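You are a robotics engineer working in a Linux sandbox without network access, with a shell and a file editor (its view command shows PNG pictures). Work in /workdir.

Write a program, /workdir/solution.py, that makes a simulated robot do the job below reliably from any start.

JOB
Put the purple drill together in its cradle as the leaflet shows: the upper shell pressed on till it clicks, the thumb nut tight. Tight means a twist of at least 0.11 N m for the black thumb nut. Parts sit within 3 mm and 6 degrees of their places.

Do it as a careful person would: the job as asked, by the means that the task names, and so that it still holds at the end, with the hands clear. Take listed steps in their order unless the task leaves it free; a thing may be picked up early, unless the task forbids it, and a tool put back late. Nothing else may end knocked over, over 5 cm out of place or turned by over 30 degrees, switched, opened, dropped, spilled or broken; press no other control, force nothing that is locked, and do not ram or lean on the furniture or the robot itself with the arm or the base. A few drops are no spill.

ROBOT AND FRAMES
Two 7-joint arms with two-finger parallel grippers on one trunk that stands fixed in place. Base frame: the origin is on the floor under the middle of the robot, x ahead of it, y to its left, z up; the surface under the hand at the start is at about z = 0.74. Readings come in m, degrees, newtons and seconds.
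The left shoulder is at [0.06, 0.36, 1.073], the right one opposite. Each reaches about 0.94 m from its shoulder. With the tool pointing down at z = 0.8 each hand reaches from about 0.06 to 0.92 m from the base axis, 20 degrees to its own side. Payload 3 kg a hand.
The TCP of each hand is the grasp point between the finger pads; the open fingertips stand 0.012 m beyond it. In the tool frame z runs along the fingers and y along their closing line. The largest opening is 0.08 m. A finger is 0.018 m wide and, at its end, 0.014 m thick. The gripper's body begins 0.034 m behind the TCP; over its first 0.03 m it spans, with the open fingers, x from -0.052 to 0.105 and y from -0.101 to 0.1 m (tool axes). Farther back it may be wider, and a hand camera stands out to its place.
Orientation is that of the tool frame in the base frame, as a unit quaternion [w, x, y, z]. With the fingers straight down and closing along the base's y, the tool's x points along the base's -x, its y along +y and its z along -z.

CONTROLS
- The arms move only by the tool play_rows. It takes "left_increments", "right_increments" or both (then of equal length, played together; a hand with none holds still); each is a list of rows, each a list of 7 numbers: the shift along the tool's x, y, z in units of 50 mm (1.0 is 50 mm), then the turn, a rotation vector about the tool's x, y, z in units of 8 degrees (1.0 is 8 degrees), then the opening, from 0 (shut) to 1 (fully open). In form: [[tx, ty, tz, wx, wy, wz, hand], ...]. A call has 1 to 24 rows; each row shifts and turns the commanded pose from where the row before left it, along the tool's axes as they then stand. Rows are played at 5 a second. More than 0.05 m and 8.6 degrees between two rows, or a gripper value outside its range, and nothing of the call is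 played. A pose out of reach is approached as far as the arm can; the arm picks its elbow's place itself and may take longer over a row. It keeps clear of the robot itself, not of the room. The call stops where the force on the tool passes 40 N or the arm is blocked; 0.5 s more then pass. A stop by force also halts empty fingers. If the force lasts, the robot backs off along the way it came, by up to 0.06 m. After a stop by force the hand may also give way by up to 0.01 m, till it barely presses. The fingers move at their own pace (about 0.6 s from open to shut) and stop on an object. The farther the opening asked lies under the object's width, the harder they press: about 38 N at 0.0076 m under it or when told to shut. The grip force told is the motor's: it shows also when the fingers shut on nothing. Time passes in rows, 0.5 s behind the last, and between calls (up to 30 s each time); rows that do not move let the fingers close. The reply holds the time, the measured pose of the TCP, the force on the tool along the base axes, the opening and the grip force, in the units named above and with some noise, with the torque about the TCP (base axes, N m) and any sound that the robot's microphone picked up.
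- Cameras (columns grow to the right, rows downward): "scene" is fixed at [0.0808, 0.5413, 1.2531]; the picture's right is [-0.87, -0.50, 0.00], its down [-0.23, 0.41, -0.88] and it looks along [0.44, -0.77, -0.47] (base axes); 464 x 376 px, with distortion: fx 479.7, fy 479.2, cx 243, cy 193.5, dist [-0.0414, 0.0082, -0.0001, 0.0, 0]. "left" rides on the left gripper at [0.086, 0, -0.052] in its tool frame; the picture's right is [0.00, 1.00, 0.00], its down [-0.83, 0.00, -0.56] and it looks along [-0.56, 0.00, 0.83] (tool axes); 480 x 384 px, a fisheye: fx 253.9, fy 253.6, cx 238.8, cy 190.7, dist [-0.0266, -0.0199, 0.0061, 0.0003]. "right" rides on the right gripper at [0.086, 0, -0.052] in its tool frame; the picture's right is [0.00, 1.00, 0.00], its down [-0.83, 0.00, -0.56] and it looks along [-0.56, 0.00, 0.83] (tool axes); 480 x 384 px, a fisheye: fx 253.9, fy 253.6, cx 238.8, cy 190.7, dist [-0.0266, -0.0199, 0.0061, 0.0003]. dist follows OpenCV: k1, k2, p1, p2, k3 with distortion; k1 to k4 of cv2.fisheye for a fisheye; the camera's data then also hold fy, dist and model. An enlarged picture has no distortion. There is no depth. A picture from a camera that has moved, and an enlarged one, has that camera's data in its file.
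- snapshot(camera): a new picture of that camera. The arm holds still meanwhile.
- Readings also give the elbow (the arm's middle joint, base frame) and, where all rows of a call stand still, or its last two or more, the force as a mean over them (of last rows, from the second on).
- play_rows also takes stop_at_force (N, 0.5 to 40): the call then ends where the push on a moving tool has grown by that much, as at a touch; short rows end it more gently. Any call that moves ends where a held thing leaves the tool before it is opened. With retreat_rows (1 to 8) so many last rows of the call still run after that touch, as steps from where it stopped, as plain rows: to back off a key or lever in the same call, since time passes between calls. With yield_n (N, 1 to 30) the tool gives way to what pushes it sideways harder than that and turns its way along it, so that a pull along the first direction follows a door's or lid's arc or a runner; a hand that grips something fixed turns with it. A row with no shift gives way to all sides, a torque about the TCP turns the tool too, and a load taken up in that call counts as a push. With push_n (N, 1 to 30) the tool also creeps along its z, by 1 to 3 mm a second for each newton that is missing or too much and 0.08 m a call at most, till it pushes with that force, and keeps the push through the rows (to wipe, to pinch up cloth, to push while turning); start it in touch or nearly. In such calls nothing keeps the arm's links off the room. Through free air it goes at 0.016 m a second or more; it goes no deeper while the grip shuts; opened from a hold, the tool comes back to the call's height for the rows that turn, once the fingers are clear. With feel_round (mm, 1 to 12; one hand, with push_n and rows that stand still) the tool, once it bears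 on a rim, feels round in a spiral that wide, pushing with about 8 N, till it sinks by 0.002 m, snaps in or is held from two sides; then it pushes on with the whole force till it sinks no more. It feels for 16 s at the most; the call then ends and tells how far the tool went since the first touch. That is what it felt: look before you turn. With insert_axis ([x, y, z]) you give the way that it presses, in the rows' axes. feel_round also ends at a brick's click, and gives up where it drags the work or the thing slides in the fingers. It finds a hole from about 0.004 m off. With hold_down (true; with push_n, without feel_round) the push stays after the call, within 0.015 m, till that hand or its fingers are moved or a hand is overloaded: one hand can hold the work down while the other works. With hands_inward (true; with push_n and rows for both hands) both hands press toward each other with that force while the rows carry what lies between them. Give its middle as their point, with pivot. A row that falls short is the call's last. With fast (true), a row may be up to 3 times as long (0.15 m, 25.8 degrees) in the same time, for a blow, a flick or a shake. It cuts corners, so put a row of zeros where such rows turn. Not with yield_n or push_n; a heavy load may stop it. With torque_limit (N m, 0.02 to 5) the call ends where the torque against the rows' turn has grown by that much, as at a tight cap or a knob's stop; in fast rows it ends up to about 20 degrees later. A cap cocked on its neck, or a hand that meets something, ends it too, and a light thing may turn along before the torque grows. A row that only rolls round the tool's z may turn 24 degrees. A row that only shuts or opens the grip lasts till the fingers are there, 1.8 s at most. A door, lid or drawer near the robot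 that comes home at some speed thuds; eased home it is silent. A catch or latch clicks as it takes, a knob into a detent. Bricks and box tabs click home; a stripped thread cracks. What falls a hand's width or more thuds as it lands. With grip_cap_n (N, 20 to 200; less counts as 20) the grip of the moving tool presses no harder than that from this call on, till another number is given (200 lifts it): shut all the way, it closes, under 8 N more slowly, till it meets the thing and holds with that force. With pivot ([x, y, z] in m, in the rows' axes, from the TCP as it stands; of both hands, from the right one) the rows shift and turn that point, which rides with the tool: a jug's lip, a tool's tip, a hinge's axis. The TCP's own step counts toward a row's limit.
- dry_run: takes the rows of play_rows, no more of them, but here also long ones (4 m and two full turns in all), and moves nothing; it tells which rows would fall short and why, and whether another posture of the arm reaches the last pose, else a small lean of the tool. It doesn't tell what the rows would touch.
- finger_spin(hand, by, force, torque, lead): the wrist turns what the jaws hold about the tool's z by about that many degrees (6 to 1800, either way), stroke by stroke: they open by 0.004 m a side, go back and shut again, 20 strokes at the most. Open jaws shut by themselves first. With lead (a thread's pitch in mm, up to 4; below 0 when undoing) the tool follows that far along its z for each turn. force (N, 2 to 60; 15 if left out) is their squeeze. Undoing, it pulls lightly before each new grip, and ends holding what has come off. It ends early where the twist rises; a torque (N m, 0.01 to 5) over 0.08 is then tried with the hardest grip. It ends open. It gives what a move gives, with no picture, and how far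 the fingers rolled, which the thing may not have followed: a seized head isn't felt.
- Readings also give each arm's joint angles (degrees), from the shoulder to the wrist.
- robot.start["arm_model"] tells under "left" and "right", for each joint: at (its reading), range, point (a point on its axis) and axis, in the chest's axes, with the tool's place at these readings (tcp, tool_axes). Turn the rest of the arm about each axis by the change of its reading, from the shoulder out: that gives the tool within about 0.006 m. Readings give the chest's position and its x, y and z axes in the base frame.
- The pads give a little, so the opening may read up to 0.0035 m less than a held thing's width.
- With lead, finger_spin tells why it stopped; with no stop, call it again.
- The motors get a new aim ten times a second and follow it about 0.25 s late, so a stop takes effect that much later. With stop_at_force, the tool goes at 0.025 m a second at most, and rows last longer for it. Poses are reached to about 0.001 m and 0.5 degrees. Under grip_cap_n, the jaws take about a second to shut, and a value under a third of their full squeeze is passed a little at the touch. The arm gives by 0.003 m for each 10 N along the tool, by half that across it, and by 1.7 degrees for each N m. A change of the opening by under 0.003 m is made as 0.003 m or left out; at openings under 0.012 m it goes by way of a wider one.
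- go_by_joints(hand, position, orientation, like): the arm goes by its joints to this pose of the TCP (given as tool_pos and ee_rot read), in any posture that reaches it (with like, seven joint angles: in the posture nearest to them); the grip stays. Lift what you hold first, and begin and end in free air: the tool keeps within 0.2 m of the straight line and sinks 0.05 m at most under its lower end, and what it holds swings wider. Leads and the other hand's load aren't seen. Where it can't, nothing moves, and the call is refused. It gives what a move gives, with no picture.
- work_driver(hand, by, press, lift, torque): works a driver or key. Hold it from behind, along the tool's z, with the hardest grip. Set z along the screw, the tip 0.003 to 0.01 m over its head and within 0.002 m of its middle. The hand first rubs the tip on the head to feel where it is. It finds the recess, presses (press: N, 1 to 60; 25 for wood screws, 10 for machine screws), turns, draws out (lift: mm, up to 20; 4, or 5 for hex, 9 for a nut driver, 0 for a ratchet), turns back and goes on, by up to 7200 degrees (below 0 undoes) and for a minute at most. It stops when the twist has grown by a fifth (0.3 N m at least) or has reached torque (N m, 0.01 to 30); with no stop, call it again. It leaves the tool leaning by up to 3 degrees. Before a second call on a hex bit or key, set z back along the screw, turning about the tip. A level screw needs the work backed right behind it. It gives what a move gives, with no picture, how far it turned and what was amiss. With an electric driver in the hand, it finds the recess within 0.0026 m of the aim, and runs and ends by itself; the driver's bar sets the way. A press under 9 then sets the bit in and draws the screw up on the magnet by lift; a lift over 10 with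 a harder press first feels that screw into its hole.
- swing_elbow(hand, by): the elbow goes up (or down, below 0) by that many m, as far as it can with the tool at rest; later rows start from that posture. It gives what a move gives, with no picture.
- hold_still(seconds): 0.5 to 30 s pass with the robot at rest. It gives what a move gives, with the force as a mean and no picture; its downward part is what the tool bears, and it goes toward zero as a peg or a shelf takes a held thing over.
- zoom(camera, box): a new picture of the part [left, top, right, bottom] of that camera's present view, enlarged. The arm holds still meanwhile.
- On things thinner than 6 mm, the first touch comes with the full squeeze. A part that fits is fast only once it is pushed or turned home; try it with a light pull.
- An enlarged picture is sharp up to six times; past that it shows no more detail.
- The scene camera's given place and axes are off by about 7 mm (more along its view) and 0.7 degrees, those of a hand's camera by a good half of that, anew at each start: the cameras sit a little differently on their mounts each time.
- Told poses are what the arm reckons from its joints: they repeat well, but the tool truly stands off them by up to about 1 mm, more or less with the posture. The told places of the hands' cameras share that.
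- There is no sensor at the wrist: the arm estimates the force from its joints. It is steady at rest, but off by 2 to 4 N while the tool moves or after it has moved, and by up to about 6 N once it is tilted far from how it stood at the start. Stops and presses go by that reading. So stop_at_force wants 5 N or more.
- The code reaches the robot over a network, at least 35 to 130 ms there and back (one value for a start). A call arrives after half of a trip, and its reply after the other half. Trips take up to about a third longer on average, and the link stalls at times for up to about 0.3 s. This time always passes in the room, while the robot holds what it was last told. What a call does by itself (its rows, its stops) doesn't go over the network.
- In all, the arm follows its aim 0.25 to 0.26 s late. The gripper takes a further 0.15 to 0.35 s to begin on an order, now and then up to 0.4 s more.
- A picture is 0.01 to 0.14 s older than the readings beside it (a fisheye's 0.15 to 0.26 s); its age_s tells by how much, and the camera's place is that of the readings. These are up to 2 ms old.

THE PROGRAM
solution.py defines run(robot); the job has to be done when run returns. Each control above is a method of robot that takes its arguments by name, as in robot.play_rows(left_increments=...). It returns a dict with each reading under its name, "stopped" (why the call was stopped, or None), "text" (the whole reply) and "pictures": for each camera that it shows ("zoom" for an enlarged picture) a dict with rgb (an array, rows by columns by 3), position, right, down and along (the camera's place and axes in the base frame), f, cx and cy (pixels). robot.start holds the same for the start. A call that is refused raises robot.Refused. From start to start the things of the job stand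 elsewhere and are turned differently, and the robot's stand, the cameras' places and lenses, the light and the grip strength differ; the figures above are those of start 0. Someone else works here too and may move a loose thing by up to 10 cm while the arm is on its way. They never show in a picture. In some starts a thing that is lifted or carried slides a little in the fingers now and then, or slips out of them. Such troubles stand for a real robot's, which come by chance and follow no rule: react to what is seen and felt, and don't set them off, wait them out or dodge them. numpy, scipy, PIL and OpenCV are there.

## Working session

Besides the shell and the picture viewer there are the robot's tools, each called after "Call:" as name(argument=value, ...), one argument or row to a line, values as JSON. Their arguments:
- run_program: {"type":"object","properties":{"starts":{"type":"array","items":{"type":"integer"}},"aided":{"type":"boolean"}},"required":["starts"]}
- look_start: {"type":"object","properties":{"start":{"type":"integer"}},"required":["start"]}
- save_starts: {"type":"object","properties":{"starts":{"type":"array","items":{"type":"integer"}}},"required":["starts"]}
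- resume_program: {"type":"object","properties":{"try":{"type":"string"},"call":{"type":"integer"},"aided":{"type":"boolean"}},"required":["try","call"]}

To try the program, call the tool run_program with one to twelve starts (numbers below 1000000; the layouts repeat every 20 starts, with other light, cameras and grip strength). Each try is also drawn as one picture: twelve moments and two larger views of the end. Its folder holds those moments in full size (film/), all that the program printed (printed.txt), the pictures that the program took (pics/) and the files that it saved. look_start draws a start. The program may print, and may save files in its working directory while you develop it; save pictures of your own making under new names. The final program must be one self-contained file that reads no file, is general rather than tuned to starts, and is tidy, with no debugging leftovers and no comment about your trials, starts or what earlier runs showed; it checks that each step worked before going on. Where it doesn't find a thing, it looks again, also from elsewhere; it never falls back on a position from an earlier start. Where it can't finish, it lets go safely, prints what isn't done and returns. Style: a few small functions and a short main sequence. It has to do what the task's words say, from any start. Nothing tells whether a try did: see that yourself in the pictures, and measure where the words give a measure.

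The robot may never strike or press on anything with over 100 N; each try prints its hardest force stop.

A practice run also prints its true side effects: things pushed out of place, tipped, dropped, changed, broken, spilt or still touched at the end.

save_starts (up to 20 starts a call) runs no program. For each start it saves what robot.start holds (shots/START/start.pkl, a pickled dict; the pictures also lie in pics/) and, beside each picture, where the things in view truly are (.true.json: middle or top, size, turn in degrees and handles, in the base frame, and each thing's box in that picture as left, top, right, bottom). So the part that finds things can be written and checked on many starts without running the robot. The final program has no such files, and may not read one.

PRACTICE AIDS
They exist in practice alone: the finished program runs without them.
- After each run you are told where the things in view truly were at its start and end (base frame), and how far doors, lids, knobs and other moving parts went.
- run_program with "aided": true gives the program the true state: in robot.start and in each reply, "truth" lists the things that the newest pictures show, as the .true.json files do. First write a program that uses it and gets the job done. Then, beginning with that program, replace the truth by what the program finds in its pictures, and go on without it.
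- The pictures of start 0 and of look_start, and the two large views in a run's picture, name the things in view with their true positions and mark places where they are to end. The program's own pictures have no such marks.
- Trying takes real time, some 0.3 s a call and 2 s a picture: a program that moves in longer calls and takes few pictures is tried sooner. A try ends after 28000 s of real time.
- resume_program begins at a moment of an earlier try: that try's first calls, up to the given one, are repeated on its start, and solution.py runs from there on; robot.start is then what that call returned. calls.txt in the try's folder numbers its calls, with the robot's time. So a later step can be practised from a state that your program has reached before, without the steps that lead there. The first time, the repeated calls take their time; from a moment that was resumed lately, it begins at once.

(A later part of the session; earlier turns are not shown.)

```bash
cd /workdir && grep -h -B6 "inspect.* upper shell" runs/02[0-2]*/log.txt runs/01[5-9]*/log.txt | grep -E "lowered|inspect|stop_at" | cut -c1-220 | head -30; grep -h "inspect" runs/02[0-2]*/log.txt | sed 's/err.*//; s/^ *#[0-9]* inspect[0-9]* //' | sort | cut -c1-120 | head -80; ls runs/022*; grep -h -A12 "press_shut" runs/022*/log.txt | cut -c1-200 | head -20
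```

```text
    #588 play_rows {'stop_at_force': 7} STOP: None F [-0.4, 1.3, -1.2] pos [0.6003, -0.138, 0.796] op 0.0429 []
    #589 play_rows {'stop_at_force': 7} STOP: None F [-2.3, 0.7, 3.6] pos [0.6009, -0.1377, 0.7949] op 0.0429 []
    lowered [-0.1  0.4  1.8  0.4 -0.1  0. ] lift 0
    #594 inspect49 upper shell [ 0.  -0.1  2.7 -0.   0.2 -0. ] [0.61, 0.73, 0.6, 0.45, 0.53, 0.46, 0.38] err [-0.7  0.6 -2. ] yaw 0.3 tilt 0
    #847 play_rows {'stop_at_force': 7} STOP: None F [-0.6, -0.2, 0.1] pos [0.6506, 0.0609, 0.7978] op 0.0428 []
    #848 play_rows {'stop_at_force': 7} STOP: None F [-2.7, 0.6, 4.5] pos [0.6505, 0.0608, 0.7961] op 0.0428 []
    lowered [-0.   0.2  1.3  0.1 -0.2  0.3] lift 0
    #853 inspect41 upper shell [-0.  -0.8  3.   0.2  0.2  0.2] [0.59, 0.7, 0.52, 0.35, 0.36, 0.4, 0.54] err [-0.5  0.6 -1. ] yaw -0.1 tilt 0
    #657 play_rows {'stop_at_force': 7} STOP: None F [-0.7, 1.0, -1.2] pos [0.7494, 0.0108, 0.7966] op 0.043 []
    #658 play_rows {'stop_at_force': 7} STOP: None F [-3.5, 1.7, 2.5] pos [0.7497, 0.0108, 0.795] op 0.043 []
    lowered [ 0.4  0.3  1.6 -0.   0.1  0. ] lift 0
    #663 inspect50 upper shell [-0.5 -0.6  2.1  0.2 -0.1  0.3] [0.62, 0.62, 0.58, 0.45, 0.45, 0.45, 0.59] err [-0.   1.  -1.5] yaw 0.2 tilt 0
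bit holder [ 0.3 -0.  -0.2  0.1  0.   0.5] [0.84, 0.84, 0.84, 0.66, 0.84, 0.84, 0.84] 
bit holder [ 0.4  0.1 -0.1 -0.1  0.   0.1] [0.81, 0.81, 0.81, 0.81, 0.77, 0.59, 0.42] 
bit holder [0.4 0.5 0.2 0.1 0.  0. ] [0.84, 0.84, 0.84, 0.83, 0.59, 0.84, 0.84] 
contact block [ 0.4  0.8 -0.2  0.1 -0.4  0.1] [0.78, 0.74, 0.78, 0.6, 0.51, 0.78, 0.6] 
contact block [-0.  -0.4  0.   0.1 -0.3  0.5] [0.76, 0.76, 0.76, 0.61, 0.74, 0.57, 0.76] 
contact block [-0.4  0.3 -0.2 -0.1 -0.5  0.1] [0.77, 0.75, 0.74, 0.61, 0.6, 0.76, 0.75] 
direction slider [ 0.1  0.5  0.2 -0.1 -0.1  0. ] [0.52, 0.29, 0.5, 0.51, 0.27, 0.27, 0.52] 
direction slider [ 0.1 -0.5  0.4  0.1 -0.3 -0.1] [0.66, 0.66, 0.66, 0.66, 0.45, 0.65, 0.66] 
gearbox [ 0.3  0.1 -0.9  0.6 -0.2  0.1] [0.55, 0.56, 0.46, 0.47, 0.55, 0.47, 0.37] 
gearbox [-0.6  0.3 -0.5  0.5  0.2 -0.1] [0.52, 0.52, 0.44, 0.52, 0.45, 0.46, 0.43] 
gearbox [-1.1 -0.3 -0.2 -0.   0.5  0.5] [0.42, 0.35, 0.34, 0.32, 0.33, 0.36, 0.27] 
motor [ 0.4  0.2 -0.4  0.4  0.1 -0.1] [0.72, 0.72, 0.72, 0.44, 0.52, 0.63, 0.72] 
motor [-0.5  0.3  0.6  0.1 -0.6 -0.4] [0.58, 0.57, 0.58, 0.5, 0.5, 0.48, 0.47] 
speed board [-0.7  0.5 -0.2 -0.4  0.3 -0.2] [0.84, 0.69, 0.74, 0.52, 0.48, 0.71, 0.5] 
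speed board [-0.7 -0.1 -0.4 -0.2  0.3  0.2] [0.88, 0.58, 0.6, 0.59, 0.71, 0.88, 0.55] 
speed board [-1.4 -0.3 -0.   0.1 -0.1  0.1] [0.74, 0.72, 0.57, 0.57, 0.77, 0.84, 0.57] 
thumb nut [ 0.1 -0.1  4.4 -0.1 -0.3 -0.3] [0.38, 0.43, 0.39, 0.43, 0.42, 0.4, 0.42] 
thumb nut [ 0.3  0.4  4.9  0.1  0.8 -0. ] [0.16, 0.42, 0.36, 0.42, 0.35, 0.41, 0.41] 
thumb nut [ 0.8  0.8  4.9  0.3  1.  -0.1] [0.17, 0.44, 0.44, 0.33, 0.34, 0.44, 0.44] 
thumb nut [ 0.9 -1.6  1.7 -1.3 -0.   0.1] [0.46, 0.45, 0.46, 0.36, 0.47, 0.45, 0.34] 
thumb nut [-0.   0.1  5.2 -0.6 -0.   0.1] [0.38, 0.41, 0.41, 0.41, 0.4, 0.41, 0.4] 
thumb nut [-0.1  0.8  4.6  0.1  0.5  0.2] [0.13, 0.43, 0.31, 0.42, 0.42, 0.41, 0.42] 
thumb nut [-0.1 -1.7  0.8 -0.8 -0.2 -0.3] [0.41, 0.41, 0.41, 0.3, 0.3, 0.4, 0.41] 
thumb nut [-0.2 -1.8  3.8 -0.9 -0.2 -0.1] [0.28, 0.43, 0.43, 0.44, 0.33, 0.43, 0.31] 
thumb nut [-0.3  0.7  4.7  0.6 -0.7 -0. ] [0.35, 0.45, 0.39, 0.45, 0.24, 0.44, 0.38] 
thumb nut [-0.5  1.1  1.2  0.6  0.3  0.1] [0.54, 0.54, 0.54, 0.54, 0.55, 0.54, 0.55] 
thumb nut [-0.8 -1.2  1.5 -1.1  0.6 -0.3] [0.44, 0.37, 0.43, 0.43, 0.35, 0.43, 0.43] 
thumb nut [-1.1 -1.9  1.6 -0.5  0.   0.6] [0.36, 0.36, 0.28, 0.33, 0.3, 0.37, 0.36] 
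thumb nut [-1.2 -1.9  3.9 -0.8 -0.2  0.5] [0.3, 0.43, 0.38, 0.26, 0.42, 0.43, 0.43] 
thumb nut [-1.3 -1.7  1.3 -0.7 -0.2  0.6] [0.42, 0.41, 0.27, 0.29, 0.39, 0.39, 0.39] 
thumb nut [0.3 1.3 4.1 0.8 0.2 0.5] [0.22, 0.54, 0.54, 0.54, 0.54, 0.54, 0.54] 
thumb nut [0.4 0.9 1.8 0.7 0.1 0.7] [0.5, 0.5, 0.5, 0.5, 0.5, 0.5, 0.5] 
trigger switch [ 0.1 -0.1 -0.2  0.2 -0.1  0.1] [0.72, 0.54, 0.54, 0.54, 0.52, 0.51, 0.53] 
trigger switch [ 0.4  0.2 -0.2  0.3  0.2  0.4] [0.76, 0.74, 0.76, 0.59, 0.57, 0.73, 0.52] 
trigger switch [-0.2  0.4  0.2 -0.1 -0.6 -0. ] [0.74, 0.73, 0.56, 0.72, 0.74, 0.51, 0.49] 
upper shell [ 0.  -0.1  2.7 -0.   0.2 -0. ] [0.61, 0.73, 0.6, 0.45, 0.53, 0.46, 0.38] 
upper shell [-0.  -0.8  3.   0.2  0.2  0.2] [0.59, 0.7, 0.52, 0.35, 0.36, 0.4, 0.54] 
upper shell [-0.5 -0.6  2.1  0.2 -0.1  0.3] [0.62, 0.62, 0.58, 0.45, 0.45, 0.45, 0.59] 
work light [ 0.2 -0.  -0.4 -1.2 -0.1 -0. ] [0.83, 0.67, 0.83, 0.83, 0.82, 0.83, 0.83] 
work light [ 0.6  0.1 -0.3  3.   0.1  0.1] [0.82, 0.83, 0.69, 0.81, 0.83, 0.57, 0.83] 
work light [-0.2  0.7  0.1  2.4 -0.1  0.4] [0.83, 0.8, 0.71, 0.82, 0.78, 0.71, 0.56] 
runs/022_start0:
calls.txt
drop0646.pkl
film
film.png
fit001.jpg
fit002.jpg
fit003.jpg
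fit004.jpg
fit005.jpg
fit006.jpg
fit007.jpg
fit008.jpg
fit009.jpg
fit010.jpg
fit011.jpg
fit012.jpg
fit013.jpg
fit014.jpg
fit015.jpg
fit016.jpg
fit017.jpg
fit018.jpg
fit019.jpg
fit020.jpg
fit021.jpg
fit022.jpg
fit023.jpg
fit024.jpg
fit025.jpg
fit026.jpg
fit027.jpg
fit028.jpg
fit029.jpg
fit030.jpg
fit031.jpg
fit032.jpg
fit033.jpg
fit034.jpg
fit035.jpg
fit036.jpg
fit037.jpg
fit038.jpg
fit039.jpg
fit040.jpg
fit041.jpg
fit042.jpg
fit043.jpg
fit044.jpg
fit045.jpg
fit046.jpg
fit047.jpg
fit048.jpg
fit049.jpg
fit050.jpg
fit051.jpg
fit052.jpg
fit053.jpg
fit054.jpg
fit055.jpg
fit056.jpg
fit057.jpg
fit058.jpg
fit059.jpg
fit060.jpg
fit061.jpg
fit062.jpg
fit063.jpg
fit064.jpg
fit065.jpg
log.txt
pics
printed.txt
solution.py
state0119.pkl
state0164.pkl
state0230.pkl
state0296.pkl
state0333.pkl
state0378.pkl
state0423.pkl
state0552.pkl
state0594.pkl
state0688.pkl
state0722.pkl

runs/022_start1:
calls.txt
film
film.png
fit001.jpg
fit002.jpg
fit003.jpg
fit004.jpg
fit005.jpg
fit006.jpg
fit007.jpg
fit008.jpg
fit009.jpg
fit010.jpg
fit011.jpg
fit012.jpg
fit013.jpg
fit014.jpg
fit015.jpg
fit016.jpg
fit017.jpg
fit018.jpg
fit019.jpg
fit020.jpg
fit021.jpg
fit022.jpg
fit023.jpg
fit024.jpg
fit025.jpg
fit026.jpg
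fit027.jpg
fit028.jpg
fit029.jpg
fit030.jpg
fit031.jpg
fit032.jpg
fit033.jpg
fit034.jpg
fit035.jpg
fit036.jpg
fit037.jpg
fit038.jpg
fit039.jpg
fit040.jpg
fit041.jpg
fit042.jpg
fit043.jpg
fit044.jpg
fit045.jpg
fit046.jpg
fit047.jpg
fit048.jpg
fit049.jpg
fit050.jpg
fit051.jpg
fit052.jpg
fit053.jpg
fit054.jpg
fit055.jpg
log.txt
pics
printed.txt
solution.py
state0119.pkl
state0200.pkl
state0449.pkl
state0670.pkl
state0708.pkl
state0787.pkl
state0853.pkl
state0913.pkl
state0959.pkl

runs/022_start3:
calls.txt
drop0284.pkl
drop0476.pkl
drop0522.pkl
film
film.png
fit001.jpg
fit002.jpg
fit003.jpg
fit004.jpg
fit005.jpg
fit006.jpg
fit007.jpg
fit008.jpg
fit009.jpg
fit010.jpg
fit011.jpg
fit012.jpg
fit013.jpg
fit014.jpg
fit015.jpg
fit016.jpg
fit017.jpg
fit018.jpg
fit019.jpg
fit020.jpg
fit021.jpg
fit022.jpg
fit023.jpg
fit024.jpg
fit025.jpg
fit026.jpg
fit027.jpg
fit028.jpg
fit029.jpg
fit030.jpg
fit031.jpg
fit032.jpg
fit033.jpg
fit034.jpg
fit035.jpg
fit036.jpg
fit037.jpg
fit038.jpg
fit039.jpg
fit040.jpg
fit041.jpg
fit042.jpg
fit043.jpg
fit044.jpg
fit045.jpg
fit046.jpg
fit047.jpg
fit048.jpg
fit049.jpg
fit050.jpg
fit051.jpg
fit052.jpg
fit053.jpg
fit054.jpg
fit055.jpg
fit056.jpg
fit057.jpg
fit058.jpg
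fit059.jpg
fit060.jpg
fit061.jpg
fit062.jpg
fit063.jpg
fit064.jpg
fit065.jpg
log.txt
pics
printed.txt
solution.py
state0119.pkl
state0156.pkl
state0236.pkl
state0331.pkl
state0374.pkl
state0431.pkl
state0559.pkl
state0611.pkl
state0663.pkl
state0714.pkl
state0760.pkl

runs/022_start5:
calls.txt
film
film.png
log.txt
pics
printed.txt
solution.py
#594 [739s] press_shut
  #598 play_rows {'stop_at_force': 7} STOP: the force on the tool changed by as much as was asked; the commanded p F [1.2, -1.0, -1.5] pos [0.6359, -0.1477, 0.8153] op 0.0 []
  #599 play_rows {'push_n': 30} STOP: None F [-12.2, -4.2, 29.1] pos [0.636, -0.1473, 0.8134] op 0.0 ['heard: snap']
#600 [751s] place bit holder
  #600 [751s] locate bit holder
    #605 search HOLDER [(0.7, array([ 714.2, -569.6,  -67.2])), (0.7, array([ 714.2, -569.6,  -67.2])), (0.44, array([ 714.2, -569.6,  112.8]))]
    spot bit holder [ 714.2 -569.6  745.5   -0.    -0.   -67.2] err [ 0.2  1.4 -0.5] yaw 0.8 tilt 0
  plan right cost 2 pitch 0 roll 0 w 18 open 26 lift 0 seats True goal [ 541.7 -129.8  805.6   -0.1   -0.1  -89.7]
  #605 [757s] take bit holder
    #610 search HOLDER [(0.49, array([ 714. , -569.7,  -67.2]))]
    spot bit holder [ 714.  -569.7  745.5   -0.    -0.   -67.2] err [ 0.   1.3 -0.5] yaw 0.8 tilt 0
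    #612 settle [ 0.1 -0.1 -0.4  0.  -0.2 -0. ]
    #613 play_rows {'stop_at_force': 9} STOP: None F [0.1, -1.1, -1.6] pos [0.7165, -0.5752, 0.7539] op 0.0261 []
--
#853 [1196s] press_shut
  #860 play_rows {'stop_at_force': 7} STOP: the force on the tool changed by as much as was asked; the commanded p F [1.9, 1.9, 0.5] pos [0.6865, 0.0523, 0.8156] op 0.0 []
  #861 play_rows {'push_n': 30} STOP: None F [-12.4, -8.0, 28.8] pos [0.6864, 0.0527, 0.8135] op 0.0 ['heard: snap']
#862 [1217s] place bit holder
  #862 [1217s] locate bit holder
    #867 search HOLDER [(0.73, array([ 518.2,  -15.1, -115.4])), (0.73, array([ 518.2,  -15.1, -115.4])), (0.47, array([518.2, -15.1,  64.6]))]
```

```bash
cd /workdir && grep -h -A22 "tighten" runs/022*start0/log.txt | cut -c1-420; python - <<'E'
import json
j=json.load(open('/workdir/shots/0/pics/000_scene.true.json')) if __import__('os').path.exists('/workdir/shots/0/pics/000_scene.true.json') else None
for t in (j['things'] if isinstance(j,dict) else j): print(t)
E
```

```text
#722 [894s] tighten thumb nut
  #727 inspect62 thumb nut [ 0.8  0.8  4.9  0.3  1.  -0.1] [0.17, 0.44, 0.44, 0.33, 0.34, 0.44, 0.44] err [-1.4  0.2 -5.8] yaw -168.7 tilt 0
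  #730 settle [-0.1  0.1 -0.3 -0.2 -0.1 -0. ]
  #731 finger_spin {'hand': 'right', 'by': 900, 'force': 15, 'torque': 0.18, 'lead': 0.8} STOP: None F [-0.4, 0.4, -1.7] pos [0.5411, -0.1077, 0.8335] op 0.0347 []
      TEXT fingers rolled: 900.0 | strokes: 6
  #733 inspect63 thumb nut [0.3 1.3 4.1 0.8 0.2 0.5] [0.22, 0.54, 0.54, 0.54, 0.54, 0.54, 0.54] err [-0.4  1.2 -3.8] yaw 14.3 tilt 0
  #738 settle [-0.2 -0.1 -0.5 -0.1 -0.1 -0. ]
  #739 finger_spin {'hand': 'right', 'by': 900, 'force': 15, 'torque': 0.18, 'lead': 0.8} STOP: None F [0.1, -0.5, -2.9] pos [0.5414, -0.107, 0.8327] op 0.0347 []
      TEXT fingers rolled: 900.0 | strokes: 6
  #741 inspect64 thumb nut [0.4 0.9 1.8 0.7 0.1 0.7] [0.5, 0.5, 0.5, 0.5, 0.5, 0.5, 0.5] err [-0.4  1.2 -1.8] yaw -165.7 tilt 0
  #743 settle [ 0.1  0.2 -0.1 -0.  -0.3 -0. ]
  #744 finger_spin {'hand': 'right', 'by': 900, 'force': 15, 'torque': 0.18, 'lead': 0.8} STOP: the twist at the wrist rose to the torque asked for F [0.6, 1.3, 0.6] pos [0.5418, -0.1076, 0.8324] op 0.0347 []
      TEXT fingers rolled: 343.0 | strokes: 4 | stopped: the twist at the wrist rose to the torque asked for
  #746 inspect65 thumb nut [-0.5  1.1  1.2  0.6  0.3  0.1] [0.54, 0.54, 0.54, 0.54, 0.55, 0.54, 0.55] err [-0.4  0.2 -0.8] yaw -168.7 tilt 0
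END 750 1170s
{'name': 'drill motor', 'centre': [0.779, -0.099, 0.758], 'size': [0.072, 0.036, 0.036], 'yaw': -78.0, 'tilt': 0, 'foot_top_z': [0.74, 0.776], 'box': [100, 185, 131, 214]}
{'name': 'drill gearbox', 'centre': [0.661, -0.386, 0.762], 'size': [0.137, 0.044, 0.044], 'yaw': -62.0, 'tilt': 0, 'foot_top_z': [0.74, 0.784], 'box': [222, 145, 242, 181]}
{'name': 'trigger switch', 'centre': [0.763, -0.22, 0.752], 'size': [0.056, 0.032, 0.024], 'yaw': 87.0, 'tilt': 0, 'foot_top_z': [0.74, 0.764], 'box': [148, 171, 171, 188]}
{'name': 'speed control board', 'centre': [0.425, -0.602, 0.751], 'size': [0.022, 0.04, 0.022], 'yaw': 86.0, 'tilt': 0, 'foot_top_z': [0.74, 0.762], 'box': [345, 147, 362, 159]}
{'name': 'contact block', 'centre': [0.445, -0.104, 0.751], 'size': [0.038, 0.035, 0.022], 'yaw': 74.0, 'tilt': 0, 'foot_top_z': [0.74, 0.762], 'box': [243, 235, 268, 258]}
{'name': 'work light', 'centre': [0.526, -0.388, 0.75], 'size': [0.026, 0.018, 0.02], 'yaw': -23.0, 'tilt': 0, 'foot_top_z': [0.74, 0.76], 'box': [277, 171, 289, 182]}
{'name': 'direction slider', 'centre': [0.455, -0.269, 0.769], 'size': [0.024, 0.009, 0.054], 'yaw': -62.0, 'tilt': 0, 'foot_top_z': [0.742, 0.796], 'box': [286, 185, 291, 202]}
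{'name': 'bit holder', 'centre': [0.714, -0.571, 0.746], 'size': [0.064, 0.018, 0.012], 'yaw': -68.0, 'tilt': 0, 'foot_top_z': [0.74, 0.752], 'box': [247, 132, 256, 145]}
{'name': 'upper drill shell', 'centre': [0.579, 0.066, 0.755], 'size': [0.138, 0.197, 0.029], 'yaw': 44.0, 'tilt': 0, 'foot_top_z': [0.74, 0.769], 'box': [93, 234, 184, 324]}
{'name': 'black thumb nut', 'centre': [0.473, -0.439, 0.749], 'size': [0.023, 0.022, 0.018], 'yaw': 154.0, 'tilt': 0, 'foot_top_z': [0.74, 0.758], 'box': [306, 168, 317, 178]}
{'name': 'slider stand', 'centre': [0.455, -0.269, 0.752], 'size': [0.05, 0.04, 0.024], 'yaw': -62.0, 'tilt': 0, 'foot_top_z': [0.74, 0.764], 'box': [278, 193, 299, 216]}
{'name': 'battery cell', 'centre': [0.538, 0.243, 0.766], 'size': [0.022, 0.022, 0.043], 'yaw': 90.0, 'tilt': 0, 'foot_top_z': [0.745, 0.788], 'box': [60, 324, 82, 353]}
{'name': 'battery cell', 'centre': [0.592, 0.243, 0.766], 'size': [0.022, 0.022, 0.043], 'yaw': 90.0, 'tilt': 0, 'foot_top_z': [0.745, 0.788], 'box': [34, 310, 56, 338]}
{'name': 'lower drill shell', 'centre': [0.621, -0.153, 0.79], 'size': [0.138, 0.197, 0.075], 'yaw': -90.0, 'tilt': 0, 'foot_top_z': [0.752, 0.827], 'box': [134, 175, 243, 229]}
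{'name': 'battery cell', 'centre': [0.538, 0.297, 0.766], 'size': [0.022, 0.022, 0.043], 'yaw': 90.0, 'tilt': 180, 'foot_top_z': [0.745, 0.788], 'box': [27, 349, 51, 380]}
{'name': 'cell stand', 'centre': [0.565, 0.27, 0.748], 'size': [0.1, 0.1, 0.017], 'yaw': -90.0, 'tilt': 0, 'foot_top_z': [0.74, 0.757], 'box': [0, 318, 98, 393]}
```

```bash
cd /workdir && cat runs/0*/calls.txt | grep -o "heard[^|]*" | sort | uniq -c | sort -rn | head; grep -h -o "'heard[^]]*" runs/0*/log.txt | sort | uniq -c | sort -rn | head; grep -h -o "STOP: .\{0,70\}" runs/0*/log.txt | sed 's/ F \[.*//' | sort | uniq -c | sort -rn | head -12; cat sub.py; cat tmp/drop.py | head -60
```

```text
      4 'heard: snap'
      1 'heard: thud, thud'
      1 'heard: thud'
    221 STOP: None
     24 STOP: the force on the tool changed by as much as was asked; the commanded p
      8 STOP: the twist at the wrist rose to the torque asked for
      6 STOP: the held thing left the tool; the commanded pose is now the measured o
      6 STOP: it sank and bears again, or is held from two sides; the commanded pose
      2 STOP: stopped in row 4 (right hand): the force on the tool changed by as muc
      2 STOP: stopped in row 3 (right hand): the force on the tool changed by as muc
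      2 STOP: stopped in row 3 (right hand): it sank and bears again, or is held fro
      1 STOP: stopped in row 5 (right hand): the force on the tool changed by as muc
def sub(f,a,b):
    f='/workdir/src/'+[x for x in __import__('os').listdir('/workdir/src') if x.startswith(f)][0]
    s=open(f).read(); assert s.count(a)==1,(f,a,s.count(a)); open(f,'w').write(s.replace(a,b))
def between(f,a,b,new):
    f='/workdir/src/'+[x for x in __import__('os').listdir('/workdir/src') if x.startswith(f)][0]
    s=open(f).read(); i=s.index(a); j=s.index(b,i) if b else len(s); open(f,'w').write(s[:i]+new+s[j:])

def _resume(robot):
    b=Bench(robot); b.explore()
    rng=np.random.default_rng(int(abs(b.shell[1,3])*100))
    mode=int(rng.integers(2))
    for i in (3,9,2,4,5,6,8,1,0):
        part=b.parts[i]
        try:
            locate(b,part); plan=choose(b,part,False); arm=plan.arm
            take(b,part,plan)
            mode=(mode+1)%2
            if mode==0 and i>1:
                spot=moved(b.shell,np.r_[rng.uniform(-60,50),rng.uniform(-100,100),0]); spot[2]=b.table+85-part.shape.bottom(np.eye(4))
                b.travel(arm,frame(*spot)@frame(*-plan.goal[:3,3])@plan.goal@inv(arm.held))
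            else:
                b.travel(arm,raised(plan.goal,70)@inv(arm.held))
                if i<2: arm.go([arm.aim@frame(rx=28)])
                elif i not in(3,9): arm.go([arm.aim@frame(ry=rng.uniform(45,60))])
            at=arm.pose@arm.held; _log('NOTE drop',part.name,mode,_p(at))
            arm.set_grip(80); arm.rest(); arm.load=None
            arm.go([raised(arm.aim,40)])
        except (Mishap,Trouble) as e:
            _log('NOTE',e); arm.load=None; arm.aim=arm.pose; arm.set_grip(80); arm.move(raised(arm.aim,60)); at=arm.pose
        part.pose=frame(*at[:2,3])@b.upright(part.shape)
        try: _collect(b,part,arm)
        except (Mishap,Trouble) as e: _log('NOTE',e)
        part.pose=None; part.seated=True
```

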